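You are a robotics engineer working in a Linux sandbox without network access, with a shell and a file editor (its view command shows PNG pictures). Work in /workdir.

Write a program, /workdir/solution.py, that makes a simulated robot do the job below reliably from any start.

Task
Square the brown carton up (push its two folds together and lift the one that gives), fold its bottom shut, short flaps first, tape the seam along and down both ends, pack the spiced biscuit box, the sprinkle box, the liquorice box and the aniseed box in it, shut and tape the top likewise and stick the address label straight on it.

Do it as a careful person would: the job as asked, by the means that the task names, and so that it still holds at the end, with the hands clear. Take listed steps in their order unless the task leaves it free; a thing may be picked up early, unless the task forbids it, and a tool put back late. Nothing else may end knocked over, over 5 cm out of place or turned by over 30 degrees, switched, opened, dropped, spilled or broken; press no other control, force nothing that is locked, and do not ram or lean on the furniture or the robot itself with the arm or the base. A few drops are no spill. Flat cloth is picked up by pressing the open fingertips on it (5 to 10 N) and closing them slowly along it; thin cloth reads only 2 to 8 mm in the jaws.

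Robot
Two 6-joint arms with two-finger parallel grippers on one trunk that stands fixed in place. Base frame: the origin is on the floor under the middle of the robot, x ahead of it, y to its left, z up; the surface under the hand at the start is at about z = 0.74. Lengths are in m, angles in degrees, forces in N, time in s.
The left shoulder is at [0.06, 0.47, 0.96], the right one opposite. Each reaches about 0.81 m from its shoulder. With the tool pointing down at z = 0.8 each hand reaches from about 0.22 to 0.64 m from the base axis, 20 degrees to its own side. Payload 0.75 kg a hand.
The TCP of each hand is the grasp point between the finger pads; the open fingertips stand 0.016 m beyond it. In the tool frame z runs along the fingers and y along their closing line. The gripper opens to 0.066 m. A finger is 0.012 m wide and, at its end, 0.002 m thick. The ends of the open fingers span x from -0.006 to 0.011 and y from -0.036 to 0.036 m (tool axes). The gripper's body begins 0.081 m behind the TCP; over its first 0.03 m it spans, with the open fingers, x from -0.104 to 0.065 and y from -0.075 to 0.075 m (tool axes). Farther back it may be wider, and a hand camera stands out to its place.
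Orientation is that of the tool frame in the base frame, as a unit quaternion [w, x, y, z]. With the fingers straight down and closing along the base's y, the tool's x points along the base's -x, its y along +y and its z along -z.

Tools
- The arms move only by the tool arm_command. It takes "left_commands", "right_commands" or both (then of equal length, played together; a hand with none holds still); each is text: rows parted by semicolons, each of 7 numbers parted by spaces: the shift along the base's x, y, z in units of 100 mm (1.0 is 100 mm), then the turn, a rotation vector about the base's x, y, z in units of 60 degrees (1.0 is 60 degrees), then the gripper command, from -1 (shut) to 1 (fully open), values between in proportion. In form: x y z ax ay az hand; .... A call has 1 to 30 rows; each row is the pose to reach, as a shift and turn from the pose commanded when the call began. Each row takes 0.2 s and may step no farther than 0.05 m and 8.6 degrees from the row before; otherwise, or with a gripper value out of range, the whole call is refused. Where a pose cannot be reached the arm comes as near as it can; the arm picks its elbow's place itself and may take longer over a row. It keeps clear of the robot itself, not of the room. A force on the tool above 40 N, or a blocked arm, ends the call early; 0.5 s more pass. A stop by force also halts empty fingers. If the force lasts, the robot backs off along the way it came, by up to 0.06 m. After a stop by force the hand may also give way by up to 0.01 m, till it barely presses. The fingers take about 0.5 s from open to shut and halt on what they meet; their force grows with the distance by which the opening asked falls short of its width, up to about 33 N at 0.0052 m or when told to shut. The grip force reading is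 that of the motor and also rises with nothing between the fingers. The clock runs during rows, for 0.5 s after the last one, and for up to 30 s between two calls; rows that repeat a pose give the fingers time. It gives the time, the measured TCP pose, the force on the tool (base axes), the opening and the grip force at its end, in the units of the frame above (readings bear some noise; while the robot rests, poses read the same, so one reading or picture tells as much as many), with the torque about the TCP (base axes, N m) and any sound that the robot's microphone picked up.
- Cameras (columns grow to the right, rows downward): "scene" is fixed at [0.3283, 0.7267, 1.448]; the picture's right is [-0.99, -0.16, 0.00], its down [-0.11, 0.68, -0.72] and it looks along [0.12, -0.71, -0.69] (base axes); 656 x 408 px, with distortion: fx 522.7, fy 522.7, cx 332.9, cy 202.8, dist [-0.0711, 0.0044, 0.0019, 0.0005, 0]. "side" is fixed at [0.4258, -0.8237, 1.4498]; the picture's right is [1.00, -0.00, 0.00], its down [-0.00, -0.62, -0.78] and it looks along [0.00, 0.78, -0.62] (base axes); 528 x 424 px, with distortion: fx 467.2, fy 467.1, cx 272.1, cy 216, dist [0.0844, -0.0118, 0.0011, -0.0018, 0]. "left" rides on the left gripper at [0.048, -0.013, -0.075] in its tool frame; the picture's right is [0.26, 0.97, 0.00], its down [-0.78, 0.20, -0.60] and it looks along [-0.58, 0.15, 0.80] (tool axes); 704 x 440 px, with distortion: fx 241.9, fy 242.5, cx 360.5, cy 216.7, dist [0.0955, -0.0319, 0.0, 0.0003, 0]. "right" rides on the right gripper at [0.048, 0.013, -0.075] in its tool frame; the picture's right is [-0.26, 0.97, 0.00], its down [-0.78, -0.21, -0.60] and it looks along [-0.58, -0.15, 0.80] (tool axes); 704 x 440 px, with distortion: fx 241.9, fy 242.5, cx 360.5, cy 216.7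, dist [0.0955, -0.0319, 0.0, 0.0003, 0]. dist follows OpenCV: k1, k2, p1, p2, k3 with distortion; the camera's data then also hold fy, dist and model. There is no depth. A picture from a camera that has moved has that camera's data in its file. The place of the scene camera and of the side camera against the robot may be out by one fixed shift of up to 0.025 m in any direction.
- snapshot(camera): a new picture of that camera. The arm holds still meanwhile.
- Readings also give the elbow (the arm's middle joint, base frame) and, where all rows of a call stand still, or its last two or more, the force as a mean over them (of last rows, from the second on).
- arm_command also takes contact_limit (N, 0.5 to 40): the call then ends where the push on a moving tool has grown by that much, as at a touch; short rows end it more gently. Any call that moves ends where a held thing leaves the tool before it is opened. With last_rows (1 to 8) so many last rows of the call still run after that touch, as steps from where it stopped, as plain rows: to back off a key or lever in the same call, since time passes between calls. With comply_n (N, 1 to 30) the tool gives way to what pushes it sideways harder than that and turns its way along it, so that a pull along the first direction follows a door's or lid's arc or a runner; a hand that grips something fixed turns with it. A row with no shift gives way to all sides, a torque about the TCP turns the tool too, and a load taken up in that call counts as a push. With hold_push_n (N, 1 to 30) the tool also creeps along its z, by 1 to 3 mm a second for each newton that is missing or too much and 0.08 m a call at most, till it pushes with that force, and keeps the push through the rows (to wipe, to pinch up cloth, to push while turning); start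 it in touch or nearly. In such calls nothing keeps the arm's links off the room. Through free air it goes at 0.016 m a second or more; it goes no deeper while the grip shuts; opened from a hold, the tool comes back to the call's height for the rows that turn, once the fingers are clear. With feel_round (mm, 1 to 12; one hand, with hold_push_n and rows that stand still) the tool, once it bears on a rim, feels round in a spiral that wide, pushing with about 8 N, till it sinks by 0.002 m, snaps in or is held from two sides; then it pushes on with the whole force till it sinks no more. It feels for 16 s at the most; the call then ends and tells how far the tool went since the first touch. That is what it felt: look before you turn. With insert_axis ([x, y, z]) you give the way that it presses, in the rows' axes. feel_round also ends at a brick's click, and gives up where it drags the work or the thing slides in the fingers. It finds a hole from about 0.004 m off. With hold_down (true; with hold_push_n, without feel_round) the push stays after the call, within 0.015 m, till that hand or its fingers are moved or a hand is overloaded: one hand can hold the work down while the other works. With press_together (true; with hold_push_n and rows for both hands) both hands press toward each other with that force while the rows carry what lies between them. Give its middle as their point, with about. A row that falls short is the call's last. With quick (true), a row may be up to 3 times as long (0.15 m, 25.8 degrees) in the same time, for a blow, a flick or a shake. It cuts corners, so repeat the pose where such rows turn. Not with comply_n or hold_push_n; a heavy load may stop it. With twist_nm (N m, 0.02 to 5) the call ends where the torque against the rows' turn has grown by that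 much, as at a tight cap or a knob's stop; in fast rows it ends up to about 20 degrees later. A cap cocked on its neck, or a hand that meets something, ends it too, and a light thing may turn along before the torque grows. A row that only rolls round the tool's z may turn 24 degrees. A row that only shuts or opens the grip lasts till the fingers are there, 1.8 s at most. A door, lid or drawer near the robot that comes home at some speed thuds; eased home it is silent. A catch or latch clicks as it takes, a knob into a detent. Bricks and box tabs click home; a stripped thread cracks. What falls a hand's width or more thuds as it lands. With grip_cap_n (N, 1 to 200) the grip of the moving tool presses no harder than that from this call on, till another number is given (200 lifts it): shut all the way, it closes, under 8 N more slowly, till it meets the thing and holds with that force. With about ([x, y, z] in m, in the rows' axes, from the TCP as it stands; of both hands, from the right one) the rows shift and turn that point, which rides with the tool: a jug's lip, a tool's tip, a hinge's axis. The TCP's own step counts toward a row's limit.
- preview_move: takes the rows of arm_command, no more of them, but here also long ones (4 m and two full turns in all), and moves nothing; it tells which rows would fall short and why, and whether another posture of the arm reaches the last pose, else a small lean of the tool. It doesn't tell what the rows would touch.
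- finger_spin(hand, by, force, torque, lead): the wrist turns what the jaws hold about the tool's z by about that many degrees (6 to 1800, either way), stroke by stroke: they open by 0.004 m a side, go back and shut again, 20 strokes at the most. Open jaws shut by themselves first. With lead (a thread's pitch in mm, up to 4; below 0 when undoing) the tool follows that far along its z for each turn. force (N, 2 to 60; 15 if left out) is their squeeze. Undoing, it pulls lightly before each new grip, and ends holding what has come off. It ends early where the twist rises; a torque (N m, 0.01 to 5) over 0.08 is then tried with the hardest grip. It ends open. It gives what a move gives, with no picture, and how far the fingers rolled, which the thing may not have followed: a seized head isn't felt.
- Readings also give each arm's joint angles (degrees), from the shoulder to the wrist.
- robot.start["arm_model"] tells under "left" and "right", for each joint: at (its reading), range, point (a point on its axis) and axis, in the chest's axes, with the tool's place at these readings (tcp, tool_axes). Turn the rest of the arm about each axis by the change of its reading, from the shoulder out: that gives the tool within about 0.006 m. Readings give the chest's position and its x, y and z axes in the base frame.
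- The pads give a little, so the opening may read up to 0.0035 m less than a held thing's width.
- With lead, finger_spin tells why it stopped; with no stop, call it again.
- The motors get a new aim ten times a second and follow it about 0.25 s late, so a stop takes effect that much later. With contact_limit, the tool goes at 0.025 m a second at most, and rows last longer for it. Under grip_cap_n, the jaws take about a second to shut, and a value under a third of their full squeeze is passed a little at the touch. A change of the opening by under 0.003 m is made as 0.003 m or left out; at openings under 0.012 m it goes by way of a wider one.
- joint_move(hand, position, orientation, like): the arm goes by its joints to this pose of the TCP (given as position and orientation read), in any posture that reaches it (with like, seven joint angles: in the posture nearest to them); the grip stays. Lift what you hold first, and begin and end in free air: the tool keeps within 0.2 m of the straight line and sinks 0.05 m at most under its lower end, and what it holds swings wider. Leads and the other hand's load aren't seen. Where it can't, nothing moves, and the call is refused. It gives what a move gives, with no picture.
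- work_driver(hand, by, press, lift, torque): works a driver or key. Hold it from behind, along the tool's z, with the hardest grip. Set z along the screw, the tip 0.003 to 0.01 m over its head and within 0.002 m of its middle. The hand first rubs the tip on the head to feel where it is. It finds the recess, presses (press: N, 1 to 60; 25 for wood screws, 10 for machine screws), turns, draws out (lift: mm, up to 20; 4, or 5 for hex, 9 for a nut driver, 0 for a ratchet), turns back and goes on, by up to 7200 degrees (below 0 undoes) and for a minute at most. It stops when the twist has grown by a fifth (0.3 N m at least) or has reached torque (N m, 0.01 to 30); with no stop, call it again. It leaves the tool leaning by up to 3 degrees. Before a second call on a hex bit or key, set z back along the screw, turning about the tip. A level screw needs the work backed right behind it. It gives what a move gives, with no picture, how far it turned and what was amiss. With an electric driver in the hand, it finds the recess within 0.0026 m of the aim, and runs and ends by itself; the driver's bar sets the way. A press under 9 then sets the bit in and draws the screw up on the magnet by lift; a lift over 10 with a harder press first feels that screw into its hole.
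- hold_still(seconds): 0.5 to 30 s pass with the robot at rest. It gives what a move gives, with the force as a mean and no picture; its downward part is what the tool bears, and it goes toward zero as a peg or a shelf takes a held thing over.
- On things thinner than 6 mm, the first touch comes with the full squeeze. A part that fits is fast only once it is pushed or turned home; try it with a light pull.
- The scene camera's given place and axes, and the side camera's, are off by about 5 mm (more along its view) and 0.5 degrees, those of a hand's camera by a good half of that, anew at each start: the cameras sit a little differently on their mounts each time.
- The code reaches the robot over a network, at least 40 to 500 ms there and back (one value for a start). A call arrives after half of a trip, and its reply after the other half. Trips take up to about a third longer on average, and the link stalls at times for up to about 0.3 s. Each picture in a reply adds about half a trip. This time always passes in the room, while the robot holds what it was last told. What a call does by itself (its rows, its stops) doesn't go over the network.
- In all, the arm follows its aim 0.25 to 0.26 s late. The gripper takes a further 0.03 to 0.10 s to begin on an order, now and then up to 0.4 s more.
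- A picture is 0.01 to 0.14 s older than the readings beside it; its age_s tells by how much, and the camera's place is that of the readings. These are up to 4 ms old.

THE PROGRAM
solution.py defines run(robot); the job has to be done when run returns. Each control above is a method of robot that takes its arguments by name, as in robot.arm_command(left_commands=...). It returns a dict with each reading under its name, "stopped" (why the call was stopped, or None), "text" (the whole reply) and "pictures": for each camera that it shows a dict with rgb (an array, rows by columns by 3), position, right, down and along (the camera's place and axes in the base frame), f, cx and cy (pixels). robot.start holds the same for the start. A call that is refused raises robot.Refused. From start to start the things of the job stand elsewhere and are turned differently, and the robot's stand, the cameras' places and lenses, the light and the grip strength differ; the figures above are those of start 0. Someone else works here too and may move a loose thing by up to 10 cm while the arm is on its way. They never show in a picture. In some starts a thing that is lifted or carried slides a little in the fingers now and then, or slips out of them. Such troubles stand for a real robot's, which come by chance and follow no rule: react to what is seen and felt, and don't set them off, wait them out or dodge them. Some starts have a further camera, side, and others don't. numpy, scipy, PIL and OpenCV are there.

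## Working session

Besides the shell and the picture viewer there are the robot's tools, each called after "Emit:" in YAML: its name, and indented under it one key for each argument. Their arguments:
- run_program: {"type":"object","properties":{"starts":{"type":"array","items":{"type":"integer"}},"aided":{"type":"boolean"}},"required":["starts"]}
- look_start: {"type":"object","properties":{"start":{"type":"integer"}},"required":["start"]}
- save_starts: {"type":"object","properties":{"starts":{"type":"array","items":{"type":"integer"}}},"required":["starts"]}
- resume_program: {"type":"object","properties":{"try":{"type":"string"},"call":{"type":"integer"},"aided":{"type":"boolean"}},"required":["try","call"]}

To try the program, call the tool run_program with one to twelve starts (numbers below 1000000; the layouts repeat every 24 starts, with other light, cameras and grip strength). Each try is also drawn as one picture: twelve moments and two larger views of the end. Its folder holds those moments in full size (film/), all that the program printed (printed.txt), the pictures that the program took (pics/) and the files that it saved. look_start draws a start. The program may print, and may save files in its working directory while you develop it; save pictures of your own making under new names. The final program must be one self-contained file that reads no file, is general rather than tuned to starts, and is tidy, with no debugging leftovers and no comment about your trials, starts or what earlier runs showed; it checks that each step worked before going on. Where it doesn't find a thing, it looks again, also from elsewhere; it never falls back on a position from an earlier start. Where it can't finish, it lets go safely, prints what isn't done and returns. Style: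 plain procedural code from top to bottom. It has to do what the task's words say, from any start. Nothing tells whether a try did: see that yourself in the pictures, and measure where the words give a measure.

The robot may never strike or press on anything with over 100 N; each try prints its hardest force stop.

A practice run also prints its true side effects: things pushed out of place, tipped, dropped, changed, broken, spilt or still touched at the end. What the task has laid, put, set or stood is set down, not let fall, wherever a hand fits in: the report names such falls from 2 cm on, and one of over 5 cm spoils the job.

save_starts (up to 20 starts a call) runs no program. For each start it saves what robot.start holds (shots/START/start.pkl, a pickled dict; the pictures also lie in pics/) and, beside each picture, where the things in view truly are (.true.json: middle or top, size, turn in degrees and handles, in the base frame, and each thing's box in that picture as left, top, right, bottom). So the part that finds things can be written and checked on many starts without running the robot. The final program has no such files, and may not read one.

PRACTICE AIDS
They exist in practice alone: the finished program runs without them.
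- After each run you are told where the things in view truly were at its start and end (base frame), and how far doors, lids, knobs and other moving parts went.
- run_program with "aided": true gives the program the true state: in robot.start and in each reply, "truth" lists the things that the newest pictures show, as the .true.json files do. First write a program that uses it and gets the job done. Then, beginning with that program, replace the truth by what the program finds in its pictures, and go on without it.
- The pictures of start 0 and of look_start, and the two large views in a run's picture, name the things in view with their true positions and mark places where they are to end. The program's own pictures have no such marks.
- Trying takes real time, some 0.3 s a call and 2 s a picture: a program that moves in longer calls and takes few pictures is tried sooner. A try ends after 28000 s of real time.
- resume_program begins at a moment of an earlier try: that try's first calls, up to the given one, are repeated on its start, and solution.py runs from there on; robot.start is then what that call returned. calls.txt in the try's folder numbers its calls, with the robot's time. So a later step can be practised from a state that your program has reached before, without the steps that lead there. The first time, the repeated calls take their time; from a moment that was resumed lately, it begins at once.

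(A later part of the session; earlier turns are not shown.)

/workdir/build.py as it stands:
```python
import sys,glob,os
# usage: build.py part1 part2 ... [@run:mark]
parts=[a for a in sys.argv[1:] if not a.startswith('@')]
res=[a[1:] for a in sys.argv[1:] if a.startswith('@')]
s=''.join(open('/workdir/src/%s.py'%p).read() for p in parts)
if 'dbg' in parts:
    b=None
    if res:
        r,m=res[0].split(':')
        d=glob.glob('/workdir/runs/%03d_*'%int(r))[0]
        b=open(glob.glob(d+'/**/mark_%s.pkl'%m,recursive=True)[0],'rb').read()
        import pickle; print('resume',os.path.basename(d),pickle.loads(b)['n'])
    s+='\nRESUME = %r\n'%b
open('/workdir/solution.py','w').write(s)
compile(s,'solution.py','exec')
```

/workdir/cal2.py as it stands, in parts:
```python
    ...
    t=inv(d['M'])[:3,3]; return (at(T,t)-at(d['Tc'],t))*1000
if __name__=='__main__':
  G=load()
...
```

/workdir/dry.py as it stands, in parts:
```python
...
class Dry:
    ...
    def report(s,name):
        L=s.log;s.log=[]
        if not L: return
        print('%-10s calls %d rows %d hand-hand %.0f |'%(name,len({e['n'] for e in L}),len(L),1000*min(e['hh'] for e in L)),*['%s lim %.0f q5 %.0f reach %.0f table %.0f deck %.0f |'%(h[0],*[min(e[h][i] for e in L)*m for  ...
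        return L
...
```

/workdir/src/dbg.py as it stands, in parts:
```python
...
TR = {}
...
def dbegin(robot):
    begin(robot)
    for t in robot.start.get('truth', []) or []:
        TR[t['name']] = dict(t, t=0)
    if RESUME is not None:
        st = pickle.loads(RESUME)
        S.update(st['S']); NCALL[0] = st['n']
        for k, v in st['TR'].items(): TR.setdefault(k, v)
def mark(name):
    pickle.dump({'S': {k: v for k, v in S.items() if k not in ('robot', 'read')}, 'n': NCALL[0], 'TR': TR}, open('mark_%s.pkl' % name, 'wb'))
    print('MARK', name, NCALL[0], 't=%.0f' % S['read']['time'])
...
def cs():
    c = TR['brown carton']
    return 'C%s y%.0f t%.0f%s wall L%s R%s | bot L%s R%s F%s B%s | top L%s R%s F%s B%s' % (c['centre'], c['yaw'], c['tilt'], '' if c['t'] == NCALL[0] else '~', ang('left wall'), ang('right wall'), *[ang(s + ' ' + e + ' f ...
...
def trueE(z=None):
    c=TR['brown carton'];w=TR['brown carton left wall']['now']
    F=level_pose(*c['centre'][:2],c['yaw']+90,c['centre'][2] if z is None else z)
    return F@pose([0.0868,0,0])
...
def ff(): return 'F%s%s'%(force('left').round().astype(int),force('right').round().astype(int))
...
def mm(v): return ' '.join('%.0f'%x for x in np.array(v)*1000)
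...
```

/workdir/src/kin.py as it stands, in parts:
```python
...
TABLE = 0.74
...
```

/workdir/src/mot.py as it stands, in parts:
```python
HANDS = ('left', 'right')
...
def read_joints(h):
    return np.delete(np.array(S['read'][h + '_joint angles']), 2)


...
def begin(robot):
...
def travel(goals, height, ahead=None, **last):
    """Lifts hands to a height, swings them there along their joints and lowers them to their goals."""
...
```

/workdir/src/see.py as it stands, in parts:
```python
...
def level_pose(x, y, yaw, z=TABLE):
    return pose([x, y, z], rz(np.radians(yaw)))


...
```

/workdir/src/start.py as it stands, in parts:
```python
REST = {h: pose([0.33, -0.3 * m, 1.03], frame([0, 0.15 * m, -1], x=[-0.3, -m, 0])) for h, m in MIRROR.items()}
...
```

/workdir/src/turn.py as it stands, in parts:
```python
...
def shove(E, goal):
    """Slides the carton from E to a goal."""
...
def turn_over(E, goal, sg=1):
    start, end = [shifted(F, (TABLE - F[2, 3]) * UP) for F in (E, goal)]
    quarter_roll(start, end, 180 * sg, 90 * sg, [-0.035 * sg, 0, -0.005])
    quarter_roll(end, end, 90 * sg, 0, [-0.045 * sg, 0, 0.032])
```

```bash
cd /workdir; cat src/see.py src/start.py src/sq.py src/stand.py
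```

```text
LONG, SHORT, DEEP, CARD = 0.24, 0.17, 0.101, 0.0035
FINGER = np.array([(x, y, z) for z, xs, ys in ((0.018, (-0.008, 0.011), (-0.002, 0.005)),
                                                (-0.035, (-0.011, 0.028), (-0.002, 0.026)),
                                                (-0.062, (-0.014, 0.034), (-0.002, 0.036)))
                   for x in xs for y in ys])
LENS = {h: pose([0.048, 0.013 * m, -0.075], frame([-0.577, -0.1535 * m, 0.802], x=[-0.257 * m, 0.966, 0]))
        for h, m in MIRROR.items()}


def clear_of_fingers(view):
    """1 where a picture isn't covered by the fingers of its own hand."""
    mask = np.ones(view['rgb'].shape[:2], np.uint8)
    if view['camera'] in HANDS:
        for side in (1, -1):
            c = at(inv(LENS[view['camera']]), (FINGER + [0, view['opening'] / 2, 0]) * [1, side, 1])
            uv = c[:, :2] / np.maximum(c[:, 2:], 0.004) * 1.04 * view['K'][0, 0] + view['K'][:2, 2]
            cv2.fillConvexPoly(mask, cv2.convexHull(uv.astype(np.int32)), 0)
    return cv2.erode(mask, np.ones((11, 11), np.uint8))


def colours(view):
    """Redness, yellowness and brightness of each pixel."""
    if 'colours' not in view:
        f = cv2.GaussianBlur(view['rgb'].astype(np.float32), (0, 0), 0.8) + 4
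        view['colours'] = np.log(f[..., 0] / f[..., 1]), np.log(f[..., 1] / f[..., 2]), f.max(2)
        view['clear'] = clear_of_fingers(view).astype(np.float32)
    return view['colours']


def ramp(v, a, b):
    return np.clip((v - a) / (b - a), 0, 1)


def card_colour(view):
    red, yellow, bright = colours(view)
    return (ramp(red, 0.0, 0.1) * ramp(red, 0.55, 0.45) * ramp(yellow, 0.1, 0.18) * ramp(yellow, 0.68, 0.55)
            * ramp(bright, 30, 50))


def table_colour(view):
    red, yellow, bright = colours(view)
    return ramp(red, 0.03, -0.04) * ramp(yellow, -0.1, -0.03) * ramp(bright, 20, 35)


def warmth(view):
    f = view['rgb'].astype(np.float32)
    return cv2.GaussianBlur(2 * f[..., 0] - f[..., 1] - f[..., 2], (0, 0), 0.6) / 100


def edge_samples(a, b, inward, spacing=0.006):
    """Points along an edge, each with a second point along it and a third inside its face."""
    a, b = np.array(a, float), np.array(b, float)
    P = a + (b - a) * np.linspace(0.07, 0.93, max(3, int(np.linalg.norm(b - a) / spacing)))[:, None]
    return np.stack([P, P + 0.002 * unit(b - a), P + 0.002 * unit(inward)], 1)


def find_edges(view, field, samples, reach, least=0.04):
    """Searches across each edge sample for the steepest rise of a field toward its inside."""
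    p, along, inside = np.moveaxis(project(view, samples), 1, 0)
    n = (along - p)[:, ::-1] * [-1, 1]
    n *= (np.sign(((inside - p) * n).sum(1)) / (np.linalg.norm(n, axis=1) + 1e-9))[:, None]
    s = np.arange(-reach - 3, reach + 3.01, 0.5)
    uv = p[:, None] + n[:, None] * s[:, None]
    seen = cv2.erode((sample(view['clear'], uv) > 0.99).astype(np.uint8), np.ones((1, 11), np.uint8), borderValue=0)
    rise = gaussian_filter1d(sample(field, uv), 1.5 if reach < 10 else 3, axis=1, order=1) * seen
    k = np.clip((rise * (1 - 0.4 * np.abs(s) / reach)).argmax(1), 1, len(s) - 2)
    i = np.arange(len(k))
    a, b, c = rise[i, k - 1], rise[i, k], rise[i, k + 1]
    good = np.flatnonzero((b > least) & (a > 0) & (c > 0))
    at_s = s[k] + np.clip(0.25 * (a - c) / np.minimum(a - 2 * b + c, -1e-6), -0.25, 0.25)
    return good, (p + n * at_s[:, None])[good], n[good]


def edge_misses(view, P, found, T=None):
    good, uv, n = found
    return np.nan_to_num(((project(view, P[good], T) - uv) * n).sum(1), nan=50.0)


def level_pose(x, y, yaw, z=TABLE):
    return pose([x, y, z], rz(np.radians(yaw)))


def flat_outline():
    """The upper outline of the flat carton, about the middle of its lower long wall."""
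    low, high, a, d, c = 2 * CARD, 0.0132, LONG / 2, LONG / 2 - SHORT, -LONG / 2 - SHORT
    edges = [edge_samples([-0.05, a + 0.0005, low], [0.05, a + 0.0005, low], [0, -1, 0]),
             edge_samples([-0.05, c - 0.0005, high], [0.05, c - 0.0005, high], [0, 1, 0])]
    for s in (1, -1):
        edges += [edge_samples([s * 0.134, a - 0.003, low], [s * 0.134, d + 0.003, high], [-s, 0, 0]),
                  edge_samples([s * 0.1372, d - 0.003, high], [s * 0.1372, c + 0.003, high], [-s, 0, 0]),
                  edge_samples([s * 0.055, a - 0.003, low], [s * 0.133, a - 0.003, low], [0, -1, 0]),
                  edge_samples([s * 0.055, c + 0.003, high], [s * 0.137, c + 0.003, high], [0, 1, 0])]
    return np.concatenate(edges)


def calibrate(views, place, doubt=(60, 60, 20)):
    """Fits joint offsets, camera mounts and the flat carton's place to pictures of its outline."""
    cameras = sorted({v['camera'] for v in views})
    outline = flat_outline()
    spread = list(doubt) + [1.2, 0.8, 0.8, 2.5, 2.5, 5, 7, 7, 0.7] * 2
    for camera in cameras:
        spread += [3.5, 3.5, 5, 0.3, 0.3, 0.3] if camera in HANDS else [15, 15, 15, 0.6, 0.6, 0.6]
    spread = np.array(spread)

    def unpack(x):
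        x = x * spread
        C = level_pose(place[0] + x[0] / 1000, place[1] + x[1] / 1000, place[2] + x[2])
        return C, dict(zip(HANDS, x[3:21].reshape(2, 9))), dict(zip(cameras, x[21:].reshape(-1, 6)))

    def misses(x):
        C, offset, mount = unpack(x)
        P = at(C, outline[:, 0])
        return [edge_misses(v, P, f, camera_pose(v, offset.get(v['camera']), mount[v['camera']]))
                for v, f in zip(views, found)]

    x = np.zeros(len(spread))
    for reach in (50, 35, 20, 10, 5, 3):
        C, offset, mount = unpack(x)
        found = []
        for v in views:
            v['T'] = camera_pose(v, offset.get(v['camera']), mount[v['camera']])
            coarse = card_colour(v) * (1 - table_colour(v))
            found.append(find_edges(v, coarse if reach > 8 else warmth(v), at(C, outline), reach))
        for _ in range(3):
            r = np.concatenate(misses(x))
            J = np.array([np.concatenate(misses(x + d)) - r for d in np.eye(len(x)) * 0.01]).T / 0.01
            scale = max(reach / 5, 0.5)
            w = 1 / (1 + (r / scale) ** 2) / (4 * scale) ** 2
            x = x - np.linalg.solve(J.T @ (J * w[:, None]) + np.eye(len(x)), J.T @ (w * r) + x)
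    agree = [int((np.abs(r) < 1).sum()) for r in misses(x)]
    return (*unpack(x), agree)


CELL = 0.004
MAP_X, MAP_Y = np.meshgrid(np.arange(0.1, 0.9, CELL), np.arange(-0.76, 0.72, CELL))


def from_above(view, field, z):
    """A field of a picture laid out on a level over the table; 0 where it isn't seen."""
    colours(view)
    return sample(field * view['clear'], project(view, np.stack([MAP_X, MAP_Y, np.full(MAP_X.shape, z)], -1)))


def best_place(score, shape, reach, yaws):
    """Where a shape (a function of x and y) fits a map best: (fit, x, y, yaw)."""
    n = int(reach / CELL)
    X, Y = np.meshgrid(np.arange(-n, n + 1) * CELL, np.arange(-n, n + 1) * CELL)
    best = (-9.0,)
    for yaw in yaws:
        c, s = np.cos(np.radians(yaw)), np.sin(np.radians(yaw))
        kernel = shape(c * X + s * Y, c * Y - s * X).astype(np.float32)
        fit = cv2.filter2D(score, -1, kernel / np.abs(kernel).sum(), borderType=cv2.BORDER_CONSTANT)
        k = fit.argmax()
        best = max(best, (fit.flat[k], MAP_X.flat[k], MAP_Y.flat[k], yaw))
    return best


def rectangle(length, width, rim):
    def shape(x, y):
        outside = np.maximum(np.abs(x) - length / 2, np.abs(y) - width / 2)
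        return (outside < 0) - 1.0 * ((outside >= 0) & (outside < rim))
    return shape


def find_flat_carton(views):
    score = sum(from_above(v, card_colour(v) - table_colour(v), TABLE + 0.01) for v in views)
    fit, x, y, yaw = best_place(np.clip(score, -1, 1), rectangle(0.272, LONG + SHORT, 0.04), 0.31, range(-45, 46, 3))
    return (*at(level_pose(x, y, yaw), [0, SHORT / 2, 0])[:2], yaw) if fit > 0.4 else None


DOWN = frame(-UP, x=[-1, 0, 0])


def survey_poses(h, target, count):
    """Poses on a hand's own side whose camera sees the target, as unlike in their joints as may be."""
    found = []
    for x in (0.28, 0.38, 0.47):
        for out in (0.17, 0.26):
            for z in (0.93, 1.04):
                place = np.array([x, target[1] - MIRROR[h] * out, z])
                for roll in range(0, 360, 30):
                    for dip in (0, 20):
                        sight = frame(target - place - [0, 0, 0.05], x=rz(np.radians(roll))[:, 0]) @ rx(np.radians(-dip))
                        T = pose(place, sight @ LENS[h][:3, :3].T)
                        q = posture(h, T)
                        if q is not None and 15 < q[4] < 112 and abs(q[3]) < 80 and abs(q[5]) < 120 and T[2, 2] < -0.35:
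                            found.append((q, T))
    Q = np.array([q for q, _ in found]) * [1.5, 1, 1, 1, 1, 0.6]
    chosen = [int(np.abs(Q - Q.mean(0)).sum(1).argmin())]
    while len(chosen) < count:
        chosen.append(int(np.linalg.norm(Q[:, None] - Q[chosen], axis=2).min(1).argmax()))
    return [found[k][1] for k in sorted(chosen, key=lambda k: -Q[k, 5])]


def sighting(h, place, target, dip=15):
    """The handiest pose from which a hand's camera at a place sees the target clear of its fingers."""
    best = (1e9, None)
    for roll in range(0, 360, 15):
        sight = frame(np.subtract(target, place), x=rz(np.radians(roll))[:, 0]) @ rx(np.radians(-dip))
        T = pose(place, sight) @ inv(LENS[h])
        q = posture(h, T)
        if q is not None and 12 < q[4] < 115:
            best = min(best, (np.abs(q - S['q'][h]).sum() + 200 * T[2, 2], roll, T))
    return best[-1]


REST = {h: pose([0.33, -0.3 * m, 1.03], frame([0, 0.15 * m, -1], x=[-0.3, -m, 0])) for h, m in MIRROR.items()}


def survey():
    """Finds the flat carton and calibrates arms and cameras on it."""
    travel(REST, 0.95)
    views = [look(camera) for camera in S['mount']]
    place = find_flat_carton(views)
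    middle = at(level_pose(*place), [0, -SHORT / 2, 0])
    for left, right in zip(*[survey_poses(h, middle, 7) for h in HANDS]):
        travel({'left': left, 'right': right}, 0.92)
        views += [look(h) for h in HANDS]
    if TR:
        c = TR['brown carton']
        C, S['offset'], S['mount'], agree = calibrate(views, (*c['centre'][:2], c['yaw'] + 90), (0.4, 0.4, 0.3))
    else:
        C, S['offset'], S['mount'], agree = calibrate(views, place)
    print(np.round(place, 3), agree, {h: o.round(1) for h, o in S['offset'].items()})
    for h in HANDS:
        aim_here(h)
    travel(REST, 0.92)
    S['C'] = C


CORNER = {'left': np.array([-0.003, 0, 0.016]), 'right': np.array([0.008, 0, 0.016])}


def pusher(h, y, z, lean):
    """A hand leaning outward with a corner of its fingertips at (y, z) of the lying carton."""
    a = np.radians(lean)
    M = frame([0, MIRROR[h] * np.sin(a), -np.cos(a)], x=[0, 1, 0])
    return pose(np.array([0, y, z]) - M @ CORNER[h], M)


def on_arc(C, angle, squeeze=0.003, down=0.0):
    """Both hands on the two folds while the short walls stand at an angle."""
    t = np.radians(angle)
    left, right = np.interp(angle, [25, 60, 100], [15, 32, 53]), np.interp(angle, [25, 55, 100, 135, 150], [20, 5, -30, -32, -22])
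    face, past = np.radians(13 - right), 0.012
    y = -LONG / 2 - SHORT * np.cos(t) - 0.003 * np.sin(t) - past * np.sin(face) + squeeze
    z = 0.005 + SHORT * np.sin(t) - past * np.cos(face) - down
    return {'left': C @ pusher('left', LONG / 2 + CARD * np.sin(t) - squeeze, 0.011 * np.sin(np.radians(left)), left),
            'right': C @ pusher('right', y, z, right)}


def push_folds(C, height):
    """Pushes the folds together and lifts the upper one. True once the carton has opened."""
    across = C[:3, 1]
    start = {'left': C @ pusher('left', LONG / 2 + 0.008, 0.006, 15), 'right': C @ pusher('right', -LONG / 2 - SHORT - 0.012, height, 20)}
    travel({h: shifted(T, 0.1 * UP) for h, T in start.items()}, 0.88)
    settle({h: shifted(T, 0.1 * UP) for h, T in start.items()}, 0.006)
    go({h: shifted(T, 0.02 * UP) for h, T in start.items()}, dict(start, left_grip=0.05, right_grip=0.05, step=0.006), rest=1)
    settle(start, 0.001, 3)
    lift, drag, flat, before = 0.0, [], None, None
    for _ in range(60):
        tips = {h: at(inv(C), at(tool(h), CORNER[h])) for h in HANDS}
        span, push = np.linalg.norm((tips['left'] - tips['right'])[1:]), -force('right') @ across
        if span > LONG + SHORT + 0.004:
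            drag = drag[-1:] + [np.clip(push, 0, 8)]
        push -= np.mean(drag or [3])
        if span < LONG + SHORT - 0.008 and lift < 0.04:
            return False
        if flat is None and push > 4 and span < LONG + SHORT + 0.004 and before - span < 0.0007:
            flat = span
        before = span
        if flat and lift > 0.05 and span < flat - 0.005:
            return True
        if flat and (push > 8 or lift < 0.02) and lift < 0.07:
            lift += 0.005 if lift < 0.02 else 0.008
        station = steer({'left': C @ pusher('left', 0, 0, 15), 'right': C @ pusher('right', 0, height + lift, 20)},
                        free=across, limit=0.008 if flat else 0.002)
        station['left'][2, 3] = S['aim']['left'][2, 3] + np.clip((force('left')[2] - 7) / 2500, -0.0015, 0.0015)
        station['left'][:3, 3] -= across * np.clip(tips['left'][1] - LONG / 2, 0, 0.003) * (force('left') @ across < 22)
        station['right'][:3, 3] += across * np.clip(((13 if lift < 0.07 else 19) - push) / 2000, -0.001, 0.002 + lift / 30)
        if not go(station, rest=1, may_stop=True):
            return False
        show('%.0f %.1f %.0f' % (lift * 1000, span * 1000, push), 1)
    return False


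def on_flap(T, bend):
    """The right hand on the upper long flap of the lying tube T, with that flap bent outward."""
    flap = T @ pose([-DEEP / 2, 0, SHORT / 2 + CARD / 2], ry(np.radians(bend)))
    return flap @ pose([0.016 - FLAP, 0, 0], frame(rz(np.radians(25))[:, 0], x=[0, -1, 0]))


def stand_up(T, E):
    """Takes the lying tube T by a flap and rolls it on to its top flaps at E."""
    low = shifted(on_flap(T, 25), -0.012 * UP)
    edge = np.array([RIM + FLAP, 0, -SHORT / 2 - CARD])
    start, end = at(T, edge), at(E, [-SHORT / 2 - CARD, 0, -RIM - FLAP])
    way = []
    for a in range(10, 91, 10):
        s = min(a / 60, 1)
        R = between(T, E, s)[:3, :3] @ ry(np.radians(a))
        tube = pose(start + s * (end - start) + 0.015 * np.sin(np.pi * s) * UP - R @ edge, R)
        way.append(on_flap(tube, np.interp(a, [0, 60, 90], [25, 20, 0])))
    travel({'right': backed(low, 0.05)}, 1.02, {'right': [low] + way}, right_grip=OPEN)
    go({'right': shifted(low, -0.012 * UP), 'step': 0.012}, {'rows': 1}, {'right': low, 'right_grip': 0.03},
       {'right': on_flap(T, 25), 'right_grip': SHUT, 'rows': 3}, rest=3)
    go(*[{'right': A} for A in way], step=0.02, turn=5, rest=1)
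    release('right')
```

```bash
cd /workdir; cat src/flap.py src/tape.py dry.py t3.py dev.py sh.py
```

```text
RIM, FLAP, TOP = DEEP / 2, 0.0868, 0.0525
OUT = {h: np.array([0, -m, 0]) for h, m in MIRROR.items()}


def leaning(h, lean):
    """A hand leaning toward its own end of the carton, with its fingers closing across the carton."""
    a = np.radians(lean)
    return frame(-OUT[h] * np.sin(a) - UP * np.cos(a), x=OUT[h])


def on_short_flap(h, E, angle, across, r, lean, aside=0):
    """Shut fingertips on the outside of the short flap at a hand's own end of the carton E."""
    a, M = np.radians(angle), ry(np.radians(aside)) @ leaning(h, lean)
    p = [across, 0, RIM - CARD] + OUT[h] * (LONG / 2 - r * np.sin(a) + CARD * np.cos(a)) + UP * (r * np.cos(a) + CARD * np.sin(a))
    return E @ pose(p - M @ [np.interp(angle + lean, [85, 95], [-0.003, 0.008]), 0, 0.016], M)


def holding_near_flap(h, E, angle=0):
    hinge = E @ pose([-SHORT / 2 - CARD / 2, 0, RIM], ry(np.radians(angle)))
    return hinge @ pose(0.09 * OUT[h] + (FLAP - 0.014) * UP, leaning(h, 40))


def on_long_flap(h, E, angle, side):
    """Shut fingertips on the outside of the near (side: -1) or far (1) long flap of the carton E."""
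    a, M = np.radians(angle), leaning(h, 40)
    p = 0.06 * OUT[h] + [side * (SHORT / 2 - 0.07 * np.sin(a) + CARD * np.cos(a)), 0, RIM + 0.07 * np.cos(a) + CARD * np.sin(a)]
    return E @ pose(p - M @ [0.008, 0, 0.016], M)


def overbend_right_flap(E, floppy):
    """The left hand holds the carton by its near flap while the right one bends its short flap far in."""
    hold, high = holding_near_flap('left', E), E[2, 3] + RIM + FLAP + 0.04
    deep = [on_short_flap('right', E, a, 0, np.interp(a, [90, 150], [0.068, 0.06]), np.interp(a, [60, 175], [25, -12]))
            for a in range(-25, 166, 10)]
    square = on_short_flap('right', E, 2, 0.05, 0.06, 25)
    outside = shifted(square, E[:3, :3] @ OUT['right'] * 0.05)
    travel({'left': backed(hold, 0.05), 'right': outside if floppy else deep[0]}, high, {'left': [hold], 'right': deep}, right_grip=SHUT)
    grasp('left', hold)
    if floppy:
        first = [on_short_flap('right', E, a, -0.066, 0.068, 25, 20) for a in range(-25, 76, 10)]
        go({'right': square, 'step': 0.012}, {'right': square, 'rows': 2}, {'right': first[0]})
        dprint('sq')
        go(*[{'right': T} for T in first + first[:3:-1]], step=0.012)
        dprint('first')
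        deep = deep[4:]
    go(*[{'right': T} for T in deep[:-8]], step=0.012)
    dprint('R90')
    go(*[{'right': T} for T in deep[-8:]], step=0.012, rest=2)
    dprint('Rmax')
    go(*[{'right': T} for T in deep[:-12:-1]], step=0.015)
    release('left')
    dprint('Rrest')


def fold_the_rest(E):
    """The left hand holds its short flap down until the near long flap lies over it; then the far flap follows."""
    high = E[2, 3] + RIM + FLAP + 0.04
    near = [holding_near_flap('right', E, a) for a in range(0, 51, 10)]
    short = [on_short_flap('left', E, a, 0.015, np.interp(a, [30, 90], [0.065, 0.05]), np.interp(a, [0, 80], [30, 45]))
             for a in range(-25, 106, 10)]
    travel({'left': short[0], 'right': backed(near[0], 0.05)}, high, {'left': short, 'right': near}, left_grip=SHUT)
    grasp('right', near[0])
    go(*[{'left': T} for T in short], step=0.01, rest=1)
    dprint('L')
    go(*[{'right': T} for T in near], turn=4, rest=1)
    dprint('near')
    go({'left': backed(short[-1], 0.07)})
    far = [on_long_flap('left', E, a, 1) for a in range(-25, 96, 10)]
    travel({'left': far[0]}, high, {'left': far})
    go(*[{'left': T} for T in far], step=0.01, rest=1)
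    dprint('far')
    go({'right': near[2]}, turn=5)
    release('right', gap=0.03)
    last = [on_long_flap('right', E, a, -1) for a in range(5, 96, 10)]
    travel({'right': last[0]}, high, {'right': last}, right_grip=SHUT)
    go(*[{'right': T} for T in last], step=0.01, rest=2)
    dprint('both')
    go(*[{'left': far[k - 1], 'right': last[k - 1]} for k in range(-1, -7, -1)], step=0.015)
    dprint('rest')


ROLLER, ROLLER_RADIUS = np.array([0.143, -0.049, 0.0]), 0.012
ON_HANDLE = pose([-0.04, -0.016, -0.006], frame([0.616, 0, -0.788], x=[1, 0, 0]))
PAST_END, LEG, STEEP, LOW = END + ROLLER_RADIUS, 0.075, 100, 25


def gun_at(E, across, along, height, angle):
    """The right hand, with the gun's roller at this place over the top of the carton E and its handle raised by an angle."""
    a = np.radians(angle)
    M = frame([-1, 0, 0], x=[0, -np.cos(a), -np.sin(a)])
    return E @ pose([across, along, TOP + height] - M @ ROLLER, M) @ S['held']


def roller(E, T):
    return at(inv(E) @ T @ inv(S['held']), ROLLER) - TOP * UP


def roll(E, along, height, angle, step=0.006):
    """Shifts the roller's aim and steers it on to the seam. Gives where it has got to and the torque on the hand."""
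    aim = roller(E, S['aim']['right']) + [-0.6 * roller(E, tool('right'))[0], along, height]
    go({'right': gun_at(E, *aim, angle)}, step=step, turn=4, rest=1)
    st(aim)
    return (*roller(E, tool('right'))[1:], np.array(S['read']['right_ft_torque']) @ E[:3, 0])


def bear_on(E, way, angle, torque):
    """Moves the roller's aim in steps until the torque on the hand has passed a value."""
    for _ in range(10):
        along, height, now = roll(E, *way, angle)
        if now / torque > 1:
            return along, height
    raise RuntimeError('the tape gun does not bear on the carton')


def on_both_flaps(E, height):
    M = leaning('left', 40)
    return E @ pose([0, 0.05, TOP + height] - M @ [0.008, 0, 0.016], M)


def on_top(E, height):
    """The left hand's shut fingertips on the far half of the carton's top, out of the gun's way."""
    M = rz(np.radians(-65)) @ leaning('left', 50)
    return E @ pose([0.06, 0.02, TOP + height] - M @ [0.008, 0, 0.016], M)


def press_down(T, newtons):
    """Sinks the left hand toward a pose under the surface until it pushes with a force."""
    for _ in range(10):
        if force('left')[2] > newtons and tool('left')[2, 3] < T[2, 3] + 0.014:
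            return
        go(steer({'left': T}, limit=0.006), rest=1)


def hold_flaps(E):
    settle({'left': on_both_flaps(E, 0.07)})
    go({'left': on_both_flaps(E, 0.025)}, step=0.012, rest=1)
    go({'left_grip': 0.04, 'rows': 2})
    press_down(on_both_flaps(E, -0.01), 15)


def lay_tape(E):
    """Rolls the tape up the right end, along the seam and down the left end, and cuts it."""
    start = np.array([-PAST_END - 0.012, -LEG - 0.004])
    go({'right': gun_at(E, 0, *start, STEEP)}, step=0.012, rest=1)
    for _ in range(2):
        y, z, free = roll(E, *(start - roller(E, tool('right'))[1:]), STEEP)
    roll(E, 0.02, 0, STEEP)
    y, z = bear_on(E, (0.005, 0), STEEP, free - 0.62)
    y, z, torque = roll(E, 0, -0.006 - z, STEEP)
    for _ in range(8):
        if torque < free - 0.2 or z < 0.012:
            y, z, torque = roll(E, -0.001, 0.007, STEEP)
    roll(E, 0.008, 0, STEEP)
    roll(E, 0, -0.008, STEEP)
    y, top = bear_on(E, (0.002, -0.004), STEEP, free + 0.33)
    y, z, _ = roll(E, -0.04 - y, 0, STEEP)
    aside = shifted(on_top(E, 0.05), E[:3, :3] @ [0.03, 0.03, 0])
    go({'left': tool('left')}, {'left': on_both_flaps(E, 0.05)}, {'left': aside, 'left_grip': SHUT}, step=0.015)
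    y, z, _ = roll(E, 0.02 - y, 0, STEEP)
    y, z, _ = roll(E, 0.08 - y, 0, STEEP)
    roll(E, 0, 0.004, 60)
    roll(E, 0, 0.004, LOW)
    y, top = bear_on(E, (0.002, -0.004), LOW, free - 0.35)
    go({'left': on_top(E, 0.02)}, {'left': on_top(E, 0), 'step': 0.008}, rest=1)
    press_down(on_top(E, -0.01), 20)
    y, z, _ = roll(E, END - 0.015 - y, 0, LOW)
    top = before = z
    for _ in range(14):
        if z > top - 0.014:
            before, (y, z, _) = z, roll(E, 0.004, min(z - before, 0), LOW)
    roll(E, -0.01, 0, LOW)
    y, z = bear_on(E, (-0.005, 0), LOW, free + 0.65)
    y, z, _ = roll(E, 0, (-LEG - z) / 2, LOW)
    roll(E, 0, -LEG - z, LOW)
    roll(E, 0.004, 0.022, LOW + 5)
    for angle in (38, 45, 52):
        roll(E, 0, 0.001, angle)
    roll(E, 0.04, 0.005, angle)
    go({'right': gun_at(E, 0, PAST_END + 0.06, 0.06, angle)}, step=0.02)
    go({'left': tool('left')}, {'left': aside}, step=0.015)


def fetch_gun(G):
    H = G @ ON_HANDLE
    travel({'right': shifted(H, 0.06 * UP)}, 0.95, right_grip=0.05)
    grasp('right', H)
    go({'right': shifted(H, 0.08 * UP)}, step=0.01, rest=2)


def return_gun(G):
    H = G @ ON_HANDLE
    travel({'right': shifted(H, 0.07 * UP)}, 1.17)
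    go({'right': H}, step=0.008, rest=2)
    go({'right_grip': 0.05, 'rows': 3}, {'right': shifted(H, 0.06 * UP)}, step=0.02)
"""kinematic dry run: exec(open('dry.py').read()) after setting PARTS"""
import sys,pickle
import numpy as np
exec(''.join(open('/workdir/src/%s.py'%p).read() for p in PARTS))
np.set_printoptions(precision=3,suppress=True,linewidth=200)
RESUME=None
def box(x,y,z,n=4): return np.array([(a,b,c) for a in np.linspace(*x,n) for b in np.linspace(*y,n) for c in np.linspace(*z,n)])
def hand_cloud(w):
    f=[(x,s*(w/2+y),0.016-d) for d in np.linspace(0,0.085,8) for x in (-0.003-d*0.4*min(1,0.05/(d+1e-9)),0.008+d*0.27) for y in (0,0.002+d*0.4) for s in (1,-1)]
    cyl=[(r*np.cos(a),r*np.sin(a),z) for z,r in ((-0.1,0.033),(-0.12,0.033),(-0.14,0.033),(-0.16,0.035),(-0.18,0.04),(-0.2,0.04),(-0.23,0.035)) for a in np.arange(12)*np.pi/6]
    return np.vstack([f,cyl,box((-0.025,0.025),(-0.075,0.075),(-0.095,-0.075),7),box((0.03,0.063),(-0.025,0.025),(-0.1,-0.072)),box((-0.12,-0.05),(-0.022,0.022),(-0.14,-0.095),5)])
class Dry:
    class Refused(Exception): pass
    def __init__(s,q=None):
        s.q=q or {'left':np.array([52.3,19,67.7,0.1,94.7,52.1]),'right':np.array([41.6,12.6,89.7,0.1,79.1,41.4])}
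        s.cmd={h:fk(h,s.q[h]+SAG*levers(h,s.q[h])) for h in HANDS};s.w={h:0.066 for h in HANDS};s.t=0;s.n=0;s.log=[];s.start=s.reply();s.start['pictures']={};s.held={}
    def reply(s,text=''):
        r={'time':s.t,'stopped':None,'text':text}
        for h in HANDS:
            T=fk(h,s.q[h]);r.update({h+'_position':T[:3,3],h+'_orientation':to_quat(T[:3,:3]),h+'_joint angles':np.insert(s.q[h],2,0),h+'_ft_force':np.zeros(3),h+'_ft_torque':np.zeros(3),h+'_grip_width':max(s.w[h],0.003),h+'_finger_force':0})
        return r
    def hold_still(s,seconds): s.t+=seconds;return s.reply()
    def cloud(s,h):
        T,e,w=fk(h,s.q[h],True)
        ring=np.array([[1,0,0],[-1,0,0],[0,1,0],[0,-1,0],[0,0,1],[0,0,-1]])*0.035
        return np.vstack([at(T,hand_cloud(s.w[h])),*([at(T,s.held[h])] if h in s.held else []),(np.linspace(e,w,10)[:,None]+ring).reshape(-1,3)])
    def arm_command(s,**a):
        from scipy.spatial import cKDTree
        rows={h:np.array([[float(v) for v in r.split()] for r in a[h+'_commands'].split(';')]) for h in HANDS if h+'_commands' in a}
        A=dict(s.cmd);s.n+=1;bad=''
        for k in range(len(next(iter(rows.values())))):
            for h,R in rows.items():
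                r=R[k];T=pose(A[h][:3,3]+r[:3]/10,cv2.Rodrigues(np.radians(r[3:6]*60))[0]@A[h][:3,:3]);s.cmd[h]=T;s.w[h]=(r[6]+1)*0.033
                c=ik(h,T);q0=s.q[h]+SAG*levers(h,s.q[h]);q=min(c,key=lambda q:np.abs(q-q0).sum(),default=None)
                if q is None or np.abs(q-q0).max()>70:
                    print('DRY: %s unreachable/jump call %d row %d'%(h,s.n,k),T[:3,3],q0.round(),None if q is None else q.round());return s.reply('out of reach')
                s.q[h]=q-SAG*levers(h,q)
            P={h:s.cloud(h) for h in HANDS};e={'n':s.n,'hh':cKDTree(P['left']).query(P['right'])[0].min()}
            for h in HANDS:
                q=s.q[h];p=P[h];w=fk(h,q,True)[2];body=p[64:]
                e[h]=(np.minimum(q-JOINT_LO,JOINT_HI-q).min(),abs(q[4]),0.604-np.linalg.norm(w-SHOULDER[h]),body[:,2].min()-TABLE,np.maximum(p[:,0]-0.15,p[:,2]-0.85).min(),q.copy(),fk(h,q),s.w[h])
            s.log.append(e);s.t+=0.2
        s.t+=1
        return s.reply()
    def report(s,name):
        L=s.log;s.log=[]
        if not L: return
        print('%-10s calls %d rows %d hand-hand %.0f |'%(name,len({e['n'] for e in L}),len(L),1000*min(e['hh'] for e in L)),*['%s lim %.0f q5 %.0f reach %.0f table %.0f deck %.0f |'%(h[0],*[min(e[h][i] for e in L)*m for i,m in enumerate((1,1,1000,1000,1000))]) for h in HANDS])
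        return L
def show(*a): pass
def dprint(*a): pass

def mark(*a): pass
GUN=np.vstack([box((-0.153,-0.02),(-0.027,-0.005),(-0.016,0.016),6),[(0.036+0.055*np.cos(a),0.007+0.055*np.sin(a),z) for a in np.arange(16)*np.pi/8 for z in (-0.029,0,0.029)],box((0.09,0.155),(-0.06,-0.02),(-0.029,0.029))])
def st(*a): pass
PARTS='kin cam mot see start sq stand flap turn tape'.split()
exec(open('dry.py').read())
def tryit(name,f):
    R=Dry();begin(R);travel(REST,1.05);R.log=[]
    try: f();travel(REST,1.05)
    except RuntimeError as e: print(name,'FAIL',e)
    R.report(name)
T,L=TABLE+0.1365,TABLE+0.0525
for sg in (1,-1):
  for a,b in (((0.38,-0.02,0),(0.37,0.03,0)),((0.38,-0.04,10),(0.37,0.03,0)),((0.38,-0.06,20),(0.37,0.03,0)),((0.43,-0.04,10),(0.42,0.03,0))):
    tryit('turn %d %s'%(sg,a,),lambda:turn_over(level_pose(*a,T),level_pose(*b,L),sg))
import sys,json,glob,pickle,os,re
import numpy as np, cv2
exec(open('/workdir/src/kin.py').read()+open('/workdir/src/cam.py').read())
from mont import mont
np.set_printoptions(precision=4,suppress=True,linewidth=200)
def loadview(f):
    p=json.load(open(f[:-4]+'.json')); p['rgb']=cv2.imread(f)[:,:,::-1]
    return make_view(p)
def ortho(v,T,xr,yr,res,z=0):
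    xs=np.arange(xr[0],xr[1],res);ys=np.arange(yr[1],yr[0],-res)
    X,Y=np.meshgrid(xs,ys);P=at(T,np.stack([X,Y,0*X+z],-1))
    return sample(v['rgb'],project(v,P))
def grid(im,xr,yr,res,step=0.02):
    im=im.copy()
    for x in np.arange(np.ceil(xr[0]/step)*step,xr[1],step):
        u=int(round((x-xr[0])/res)); im[::4,min(u,im.shape[1]-1)]=(255,255,255); cv2.putText(im,'%d'%round(x*1000),(u+2,im.shape[0]-4),0,0.4,(255,255,0),1)
    for y in np.arange(np.ceil(yr[0]/step)*step,yr[1],step):
        u=int(round((yr[1]-y)/res)); im[min(u,im.shape[0]-1),::4]=(255,255,255); cv2.putText(im,'%d'%round(y*1000),(2,u-2),0,0.4,(255,255,0),1)
    return im
def gam(im,g=0.6): return (255*(im/255.)**g).astype('uint8')
def truth(s):
    th={}
    for k in (s%24,s%24+24):
        for f in glob.glob(f'/workdir/shots/{k}/pics/*.true.json'):
            for t in json.load(open(f))['things']: th.setdefault(t['name'],t)
    return th
def startviews(s):
    d=pickle.load(open(f'/workdir/shots/{s}/start.pkl','rb'))
    return {c:make_view(p) for c,p in d['pictures'].items()}
def scatter(series,out,cols=3,size=(380,260)):
    ims=[]
    for name,x,y in series:
        im=np.full((size[1],size[0],3),255,np.uint8);x=np.array(x,float);y=np.array(y,float)
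        x0,x1,y0,y1=x.min(),x.max()+1e-9,y.min(),y.max()+1e-9
        f=lambda a,b:(int(20+(a-x0)/(x1-x0)*(size[0]-40)),int(size[1]-20-(b-y0)/(y1-y0)*(size[1]-45)))
        cv2.line(im,f(x0,0),f(x1,0),(200,200,200));cv2.line(im,f(0,y0),f(0,y1),(200,200,200))
        for a,b in zip(x,y): cv2.circle(im,f(a,b),2,(200,0,0),-1)
        cv2.putText(im,'x %.3g..%.3g  y %.3g..%.3g'%(x0,x1,y0,y1),(4,size[1]-4),0,0.4,(0,0,0),1)
        ims.append(im)
    mont(ims,out,cols,1.0,[s[0] for s in series])
def flat_lines(C):
    L=[]
    def rect(x0,x1,y0,y1,z0,z1):
        P=[[x0,y0,z0],[x1,y0,z0],[x1,y1,z1],[x0,y1,z1]]
        for i in range(4): L.append(at(C,np.linspace(P[i],P[(i+1)%4],30)))
    rect(-0.0505,0.0505,0.12,-0.05,0.007,0.013);rect(-0.0505,0.0505,-0.05,-0.29,0.0135,0.0135)
    for s in (1,-1):
        rect(s*0.0505,s*0.134,0.117,-0.047,0.007,0.013);rect(s*0.0505,s*0.138,-0.053,-0.287,0.0135,0.0135)
    return L
def draw(v,L,col=(255,0,0),im=None,T=None,sc=1):
    im=cv2.resize(v['rgb'],None,fx=sc,fy=sc,interpolation=cv2.INTER_CUBIC) if im is None else im
    for l in L:
        p=(project(v,l,T)+0.5)*sc-0.5
        for a,b in zip(p[:-1],p[1:]):
            if np.isfinite(a).all() and np.isfinite(b).all() and np.abs([a,b]).max()<5000: cv2.line(im,tuple(np.round(a*16).astype(int)),tuple(np.round(b*16).astype(int)),col,1,cv2.LINE_AA,4)
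    return im
# usage: sh.py run cols scale [index list or camera filter]
from dev import *
d=sorted(glob.glob('runs/%03d_*'%int(sys.argv[1].split(':')[0])))
if ':' in sys.argv[1]: d=[x for x in d if x.endswith('start'+sys.argv[1].split(':')[1])]
d=d[0]
fs=[f for f in sorted(glob.glob(d+'/pics/*.png')) if '/000_' not in f]
sel=sys.argv[4:]
if sel and sel[0]=='film': fs=sorted(glob.glob(d+'/film/*.png'));sel=sel[1:]
if sel and sel[0]=='own': fs=sorted(glob.glob(d+'/*.png')+glob.glob(d+'/*.jpg'));fs=[f for f in fs if 'film' not in f];sel=sel[1:]
if sel and not sel[0].lstrip('-').replace(':','').replace('-','').isdigit(): fs=[f for f in fs if sel[0] in os.path.basename(f)];sel=sel[1:]
if sel:
    o=[]
    for s in sel:
        if ':' in s: o+=fs[slice(*[int(x) if x else None for x in s.split(':')])]
        else: o.append(fs[int(s)])
    fs=o
print(len(fs))
mont([gam(cv2.imread(f),0.75) for f in fs],'v/a.png',int(sys.argv[2]),float(sys.argv[3]),[os.path.basename(f) for f in fs])
```

```bash
cd /workdir; cat > t3.py <<'EOF'
PARTS='kin cam mot see start sq stand flap turn tape'.split()
exec(open('dry.py').read())
def tryit(name,f,v=0):
    R=Dry();begin(R);travel(REST,1.05);R.log=[]
    try: f();travel(REST,1.05)
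    except RuntimeError as e: print(name,'FAIL',e)
    L=R.report(name)
    if v:
        for e in L[::v]: print(e['n'],*[e[h][5].round().astype(int) for h in HANDS],(e['left'][6][:3,3]*1000).round())
T,L=TABLE+0.1365,TABLE+0.0525
if __name__=='__main__':
  tryit('turn',lambda:turn_over(level_pose(0.38,-0.02,0,T),level_pose(0.37,0.03,0,L),1),4)
EOF
python3 t3.py
```

```text
turn       calls 15 rows 183 hand-hand 206 | l lim 18 q5 1 reach 184 table 42 deck 95 | r lim 20 q5 1 reach 183 table 42 deck 95 |
2 [ 27 -10 108   8  79 -47] [ 27 -10 108   8  79 -47] [ 330.  301. 1026.]
2 [ 26  -6 108  -2  60 -26] [ 25  -6 109  -3  60 -26] [ 404.  309. 1008.]
2 [ 25  -2 109 -12  42  -4] [ 24  -2 110 -13  41  -5] [ 469.  309. 1004.]
2 [ 24   2 110 -22  24  17] [ 22   1 111 -24  22  17] [ 519.  297. 1010.]
2 [ 23   5 111 -32   5  38] [ 20   5 112 -34   3  38] [ 549.  272. 1017.]
2 [ 22   9 112 -42 -13  59] [ 19   8 113 -44 -16  59] [ 557.  236. 1021.]
2 [ 21  13 113 -52 -31  80] [ 17  12 114 -55 -34  80] [ 540.  198. 1018.]
2 [ 20  17 113 -62 -50 101] [ 15  15 116 -65 -53 101] [ 501.  166. 1009.]
3 [ 19  20 114 -71 -68 122] [ 13  19 117 -76 -72 122] [446. 151. 999.]
3 [ 19  29 115 -75 -79 125] [ 13  28 118 -79 -83 124] [415. 152. 949.]
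3 [ 19  41 112 -73 -82 115] [ 13  40 115 -78 -85 114] [418. 151. 881.]
5 [ 18  41 112 -73 -82 115] [ 12  40 115 -78 -85 114] [419. 151. 880.]
6 [ 25  42 109 -68 -78 117] [ 19  41 112 -73 -81 116] [415. 107. 880.]
7 [ 25  37 110 -69 -77 120] [ 21  36 113 -72 -80 119] [414. 108. 909.]
7 [ 25  29 116 -69 -76 104] [ 23  29 118 -71 -77 103] [396. 116. 945.]
7 [ 25  25 121 -69 -76  85] [ 26  25 121 -69 -76  85] [375. 123. 960.]
7 [ 25  22 125 -71 -76  66] [ 28  23 123 -69 -74  67] [356. 133. 955.]
7 [ 25  21 129 -74 -73  47] [ 31  23 125 -69 -69  48] [337. 140. 934.]
7 [ 26  25 133 -71 -69  26] [ 34  27 127 -65 -65  27] [323. 146. 890.]
7 [ 25  28 133 -71 -67  19] [ 36  30 126 -63 -62  22] [321. 153. 861.]
8 [ 23  23 135 -76 -64  22] [ 33  26 129 -68 -59  25] [322. 172. 868.]
9 [ 18   5 135 -93 -60  44] [ 29   9 130 -86 -53  46] [325. 203. 938.]
9 [ 17  -2 131 -98 -65  71] [ 28   2 126 -92 -56  73] [ 328.  200. 1000.]
9 [ 16   4 130 -91 -71  91] [ 26   7 125 -85 -63  93] [ 337.  196. 1000.]
9 [ 14   9 130 -84 -77 112] [ 25  12 125 -77 -70 112] [ 350.  197. 1000.]
9 [ 13  17 130 -79 -83 122] [ 23  19 126 -70 -77 123] [359. 201. 976.]
9 [ 13  33 128 -77 -86 108] [ 23  35 124 -68 -82 109] [362. 200. 893.]
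10 [ 14  36 128 -77 -86 105] [ 24  38 124 -68 -83 107] [355. 198. 876.]
12 [ 18  38 126 -73 -85 106] [ 28  40 120 -64 -81 108] [360. 171. 871.]
12 [ 22  38 124 -69 -84 107] [ 31  40 118 -61 -79 109] [360. 150. 871.]
13 [ 22  29 128 -69 -82 102] [ 32  31 122 -61 -76 104] [350. 151. 916.]
13 [ 23  26 131 -69 -81  84] [ 33  28 125 -60 -76  86] [338. 151. 929.]
13 [ 24  26 133 -68 -82  65] [ 34  29 126 -59 -76  66] [328. 151. 921.]
13 [ 24  27 131 -72 -78  47] [ 33  29 125 -63 -73  50] [326. 150. 905.]
13 [ 25  29 132 -71 -73  27] [ 34  31 125 -63 -68  30] [322. 151. 874.]
13 [ 25  35 131 -69 -70  13] [ 35  37 124 -61 -66  17] [325. 149. 833.]
14 [ 24  34 132 -70 -68  14] [ 34  36 126 -62 -64  17] [325. 159. 828.]
14 [ 18  27 136 -81 -61  19] [ 29  28 131 -72 -57  22] [324. 205. 830.]
15 [ 18  -1 132 -99 -61  55] [ 29   3 127 -93 -53  57] [327. 204. 980.]
15 [ 19 -10 123 -98 -53  63] [ 28  -6 119 -95 -44  66] [ 372.  196. 1079.]
15 [ 20 -10 120 -80 -30  44] [ 28  -7 117 -78 -23  47] [ 453.  218. 1121.]
15 [ 22 -10 117 -63  -8  26] [ 28  -8 114 -60  -2  28] [ 503.  267. 1136.]
15 [ 23 -10 113 -45  15   8] [ 28  -8 111 -44  19  10] [ 512.  315. 1119.]
15 [ 25 -11 110 -27  38 -10] [ 28  -9 109 -26  40  -9] [ 481.  338. 1083.]
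15 [ 26 -11 106 -10  61 -29] [ 27 -10 105  -9  62 -28] [ 416.  328. 1055.]
16 [ 28 -11 103   8  83 -47] [ 27 -11 104   8  83 -47] [ 329.  298. 1054.]
```

```bash
cd /workdir; cat > src/e3.py <<'EOF'
def ps(n):
    E=trueE();c=TR['brown carton']
    print(n,mm(E[:3,3]),c['yaw']+90,c['tilt'],c['centre'],ff(),read_joints('left').round(),read_joints('right').round())
dprint=ps
def run(robot):
    dbegin(robot)
    E=trueE(TABLE+0.1365);ps('start')
    shove(E,level_pose(0.38,-0.02,0,TABLE+0.1365));ps('shoved')
    E=trueE(TABLE+0.1365)
    travel(REST,1.05);mark('shoved')
    turn_over(E,level_pose(0.37,0.03,0),1)
    ps('turned');travel(REST,1.05);ps('end');mark('turned');print(cs())
EOF
python3 build.py kin cam mot see dbg start sq stand flap turn tape e3 @77:taped
```

```text
resume 077_start18 179
```

Emit:
resume_program:
  try: "077_start18"
  call: 179
  aided: true

```text
start 18: the program ran to its end; ended at 452 s after 18 calls; force stops 0; side effects: none; picture: runs/085_start18/film.png
truly, at the start (base frame, m): brown carton middle [0.45, 0.035, 0.742], turned -90.0 degrees; spiced biscuit box middle [0.371, 0.256, 0.76], turned 163.0 degrees; brown carton inside top [0.405, 0.035, 0.828], turned -90.0 degrees; sprinkle box middle [0.468, 0.392, 0.76], turned 17.0 degrees; liquorice box middle [0.609, 0.355, 0.755], turned 0.0 degrees; aniseed box middle [0.637, 0.107, 0.756], turned -41.0 degrees; address label middle [0.665, -0.32, 0.815], turned -90.0 degrees; brown carton front bottom flap middle [0.356, 0.035, 0.742], turned to 0.0 degrees (shut 90.0, open 0.0); brown carton back bottom flap middle [0.356, -0.135, 0.752], turned to 0.0 degrees (shut 90.0, open 0.0); brown carton left bottom flap middle [0.36, 0.07, 0.749], turned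 to 0.0 degrees (shut 90.0, open 0.0); brown carton right bottom flap middle [0.36, -0.17, 0.745], turned to -0.0 degrees (shut 90.0, open 0.0); brown carton back wall middle [0.45, -0.135, 0.752], turned to 178.0 degrees (shut 90.0, open 0.0); brown carton left wall middle [0.45, 0.07, 0.749], turned to 2.0 degrees (shut 90.0, open 0.0); brown carton right wall middle [0.45, -0.17, 0.745], turned to 2.0 degrees (shut 90.0, open 0.0); brown carton left top flap middle [0.54, 0.07, 0.749], turned to 0.0 degrees (shut 90.0, open 0.0); brown carton front top flap middle [0.544, 0.035, 0.742], turned to 0.0 degrees (shut 90.0, open 0.0)
truly, at the end (base frame, m): brown carton middle [0.458, 0.032, 0.792], turned -90.0 degrees; spiced biscuit box middle [0.371, 0.256, 0.76], turned 163.0 degrees; brown carton inside top [0.372, 0.032, 0.748], turned -90.0 degrees; sprinkle box middle [0.468, 0.392, 0.76], turned 17.0 degrees; liquorice box middle [0.609, 0.355, 0.755], turned 0.0 degrees; aniseed box middle [0.639, 0.107, 0.756], turned -42.0 degrees; address label middle [0.665, -0.32, 0.815], turned -90.0 degrees; brown carton left top flap middle [0.371, 0.154, 0.882], turned to -0.0 degrees (shut 90.0, open 0.0); brown carton right top flap middle [0.372, -0.09, 0.882], turned to 0.0 degrees (shut 90.0, open 0.0); brown carton left wall middle [0.371, 0.154, 0.792], turned to 89.8 degrees (shut 90.0, open 0.0); brown carton back top flap middle [0.285, 0.031, 0.886], turned to 0.7 degrees (shut 90.0, open 0.0); blue tape gun middle [0.459, -0.394, 0.769], turned -10.0 degrees; brown carton right wall middle [0.372, -0.09, 0.792], turned to 89.8 degrees (shut 90.0, open 0.0); brown carton front top flap middle [0.458, 0.032, 0.886], turned to 1.0 degrees (shut 90.0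, open 0.0); brown carton left bottom flap middle [0.371, 0.11, 0.746], turned to 89.9 degrees (shut 90.0, open 0.0); brown carton back wall middle [0.285, 0.031, 0.792], turned to 90.2 degrees (shut 90.0, open 0.0)
truly, parts that move: brown carton front bottom flap turns from 90 (shut) to 0 (open) degrees: 0 at the start, 0 to 90.2 on the way, 90.2 at the end; brown carton back bottom flap turns from 90 (shut) to 0 (open) degrees: 0 at the start, 0 to 90.3 on the way, 90.2 at the end; brown carton left bottom flap turns from 90 (shut) to 0 (open) degrees: 0 at the start, 0 to 90 on the way, 89.9 at the end; brown carton right bottom flap turns from 90 (shut) to 0 (open) degrees: -0 at the start, -0 to 90 on the way, 89.9 at the end; brown carton back wall turns from 90 (shut) to 0 (open) degrees: 178 at the start, 90.2 to 178 on the way, 90.2 at the end; brown carton left wall turns from 90 (shut) to 0 (open) degrees: 2 at the start, 2 to 89.8 on the way, 89.8 at the end; brown carton right wall turns from 90 (shut) to 0 (open) degrees: 2 at the start, 2 to 89.8 on the way, 89.8 at the end; brown carton left top flap turns from 90 (shut) to 0 (open) degrees: 0 at the start, 0 to 0 on the way, -0 at the end
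start 383 -91 876 46.0 90 [0.323, -0.153, 0.876] F[ 3 -2  2][1 0 4] [ 29. -10. 108.   4.  78. -48.] [ 28.  -9. 106.   5.  81. -47.]
caged 384 -91 876 46.0 90 [0.324, -0.153, 0.876] F[-4  6  1][-4 -4  1] [ 49.  25.  94.  28.  40. -63.] [ 23.  16. 108.  37.  53. -92.]
shoved 381 -18 876 2.0 90 [0.294, -0.021, 0.876] F[-8  6  0][-1 -6  0] [  34.   48.   52.   28.   86. -106.] [ 56.   6. 123. -19.  23.  25.]
shoved 381 -19 876 1.0 90 [0.294, -0.021, 0.876] F[-10   6   0][3 3 0] [  29.   52.   45.   28.   92. -109.] [ 58.  -2. 134. -25.  20.  32.]
MARK shoved 185 t=406
pinched 398 -20 876 1.0 90 [0.311, -0.022, 0.876] F[-4 15  6][ -5 -15   3] [ 24.  42. 110. -69. -78. 115.] [ 18.  41. 109. -77. -79. 119.]
carried 436 31 742 1.0 0 [0.349, 0.029, 0.742] F[ 1 21  9][ -4 -27   8] [ 23.  27. 134. -73. -68.  18.] [ 32.  29. 126. -68. -60.  24.]
pinched 442 35 742 3.0 1 [0.355, 0.03, 0.742] F[-6 21  7][ -5 -21   5] [ 20.  38. 125. -72. -85. 105.] [ 28.  40. 118. -65. -76. 111.]
carried 560 36 794 2.0 88 [0.473, 0.033, 0.794] F[-3 20  4][ -3 -21   4] [ 23.  36. 132. -72. -70.  12.] [ 32.  38. 124. -65. -62.  18.]
turned 545 32 792 0.0 90 [0.458, 0.032, 0.792] F[ 4 -2 -4][ 3  2 -4] [ 19.  28. 136. -83. -62.  17.] [ 29.  29. 129. -76. -54.  24.]
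end 545 32 792 0.0 90 [0.458, 0.032, 0.792] F[1 0 3][-1  1  2] [ 28. -10. 107.   5.  78. -48.] [ 28.  -9. 106.   5.  81. -47.]
MARK turned 197 t=452
C[0.458, 0.032, 0.792] y-90 t90 wall L90 R90 | bot L90 R90~ F90~ B90~ | top L-0.0 R0.0 F1.0 B0.7
```

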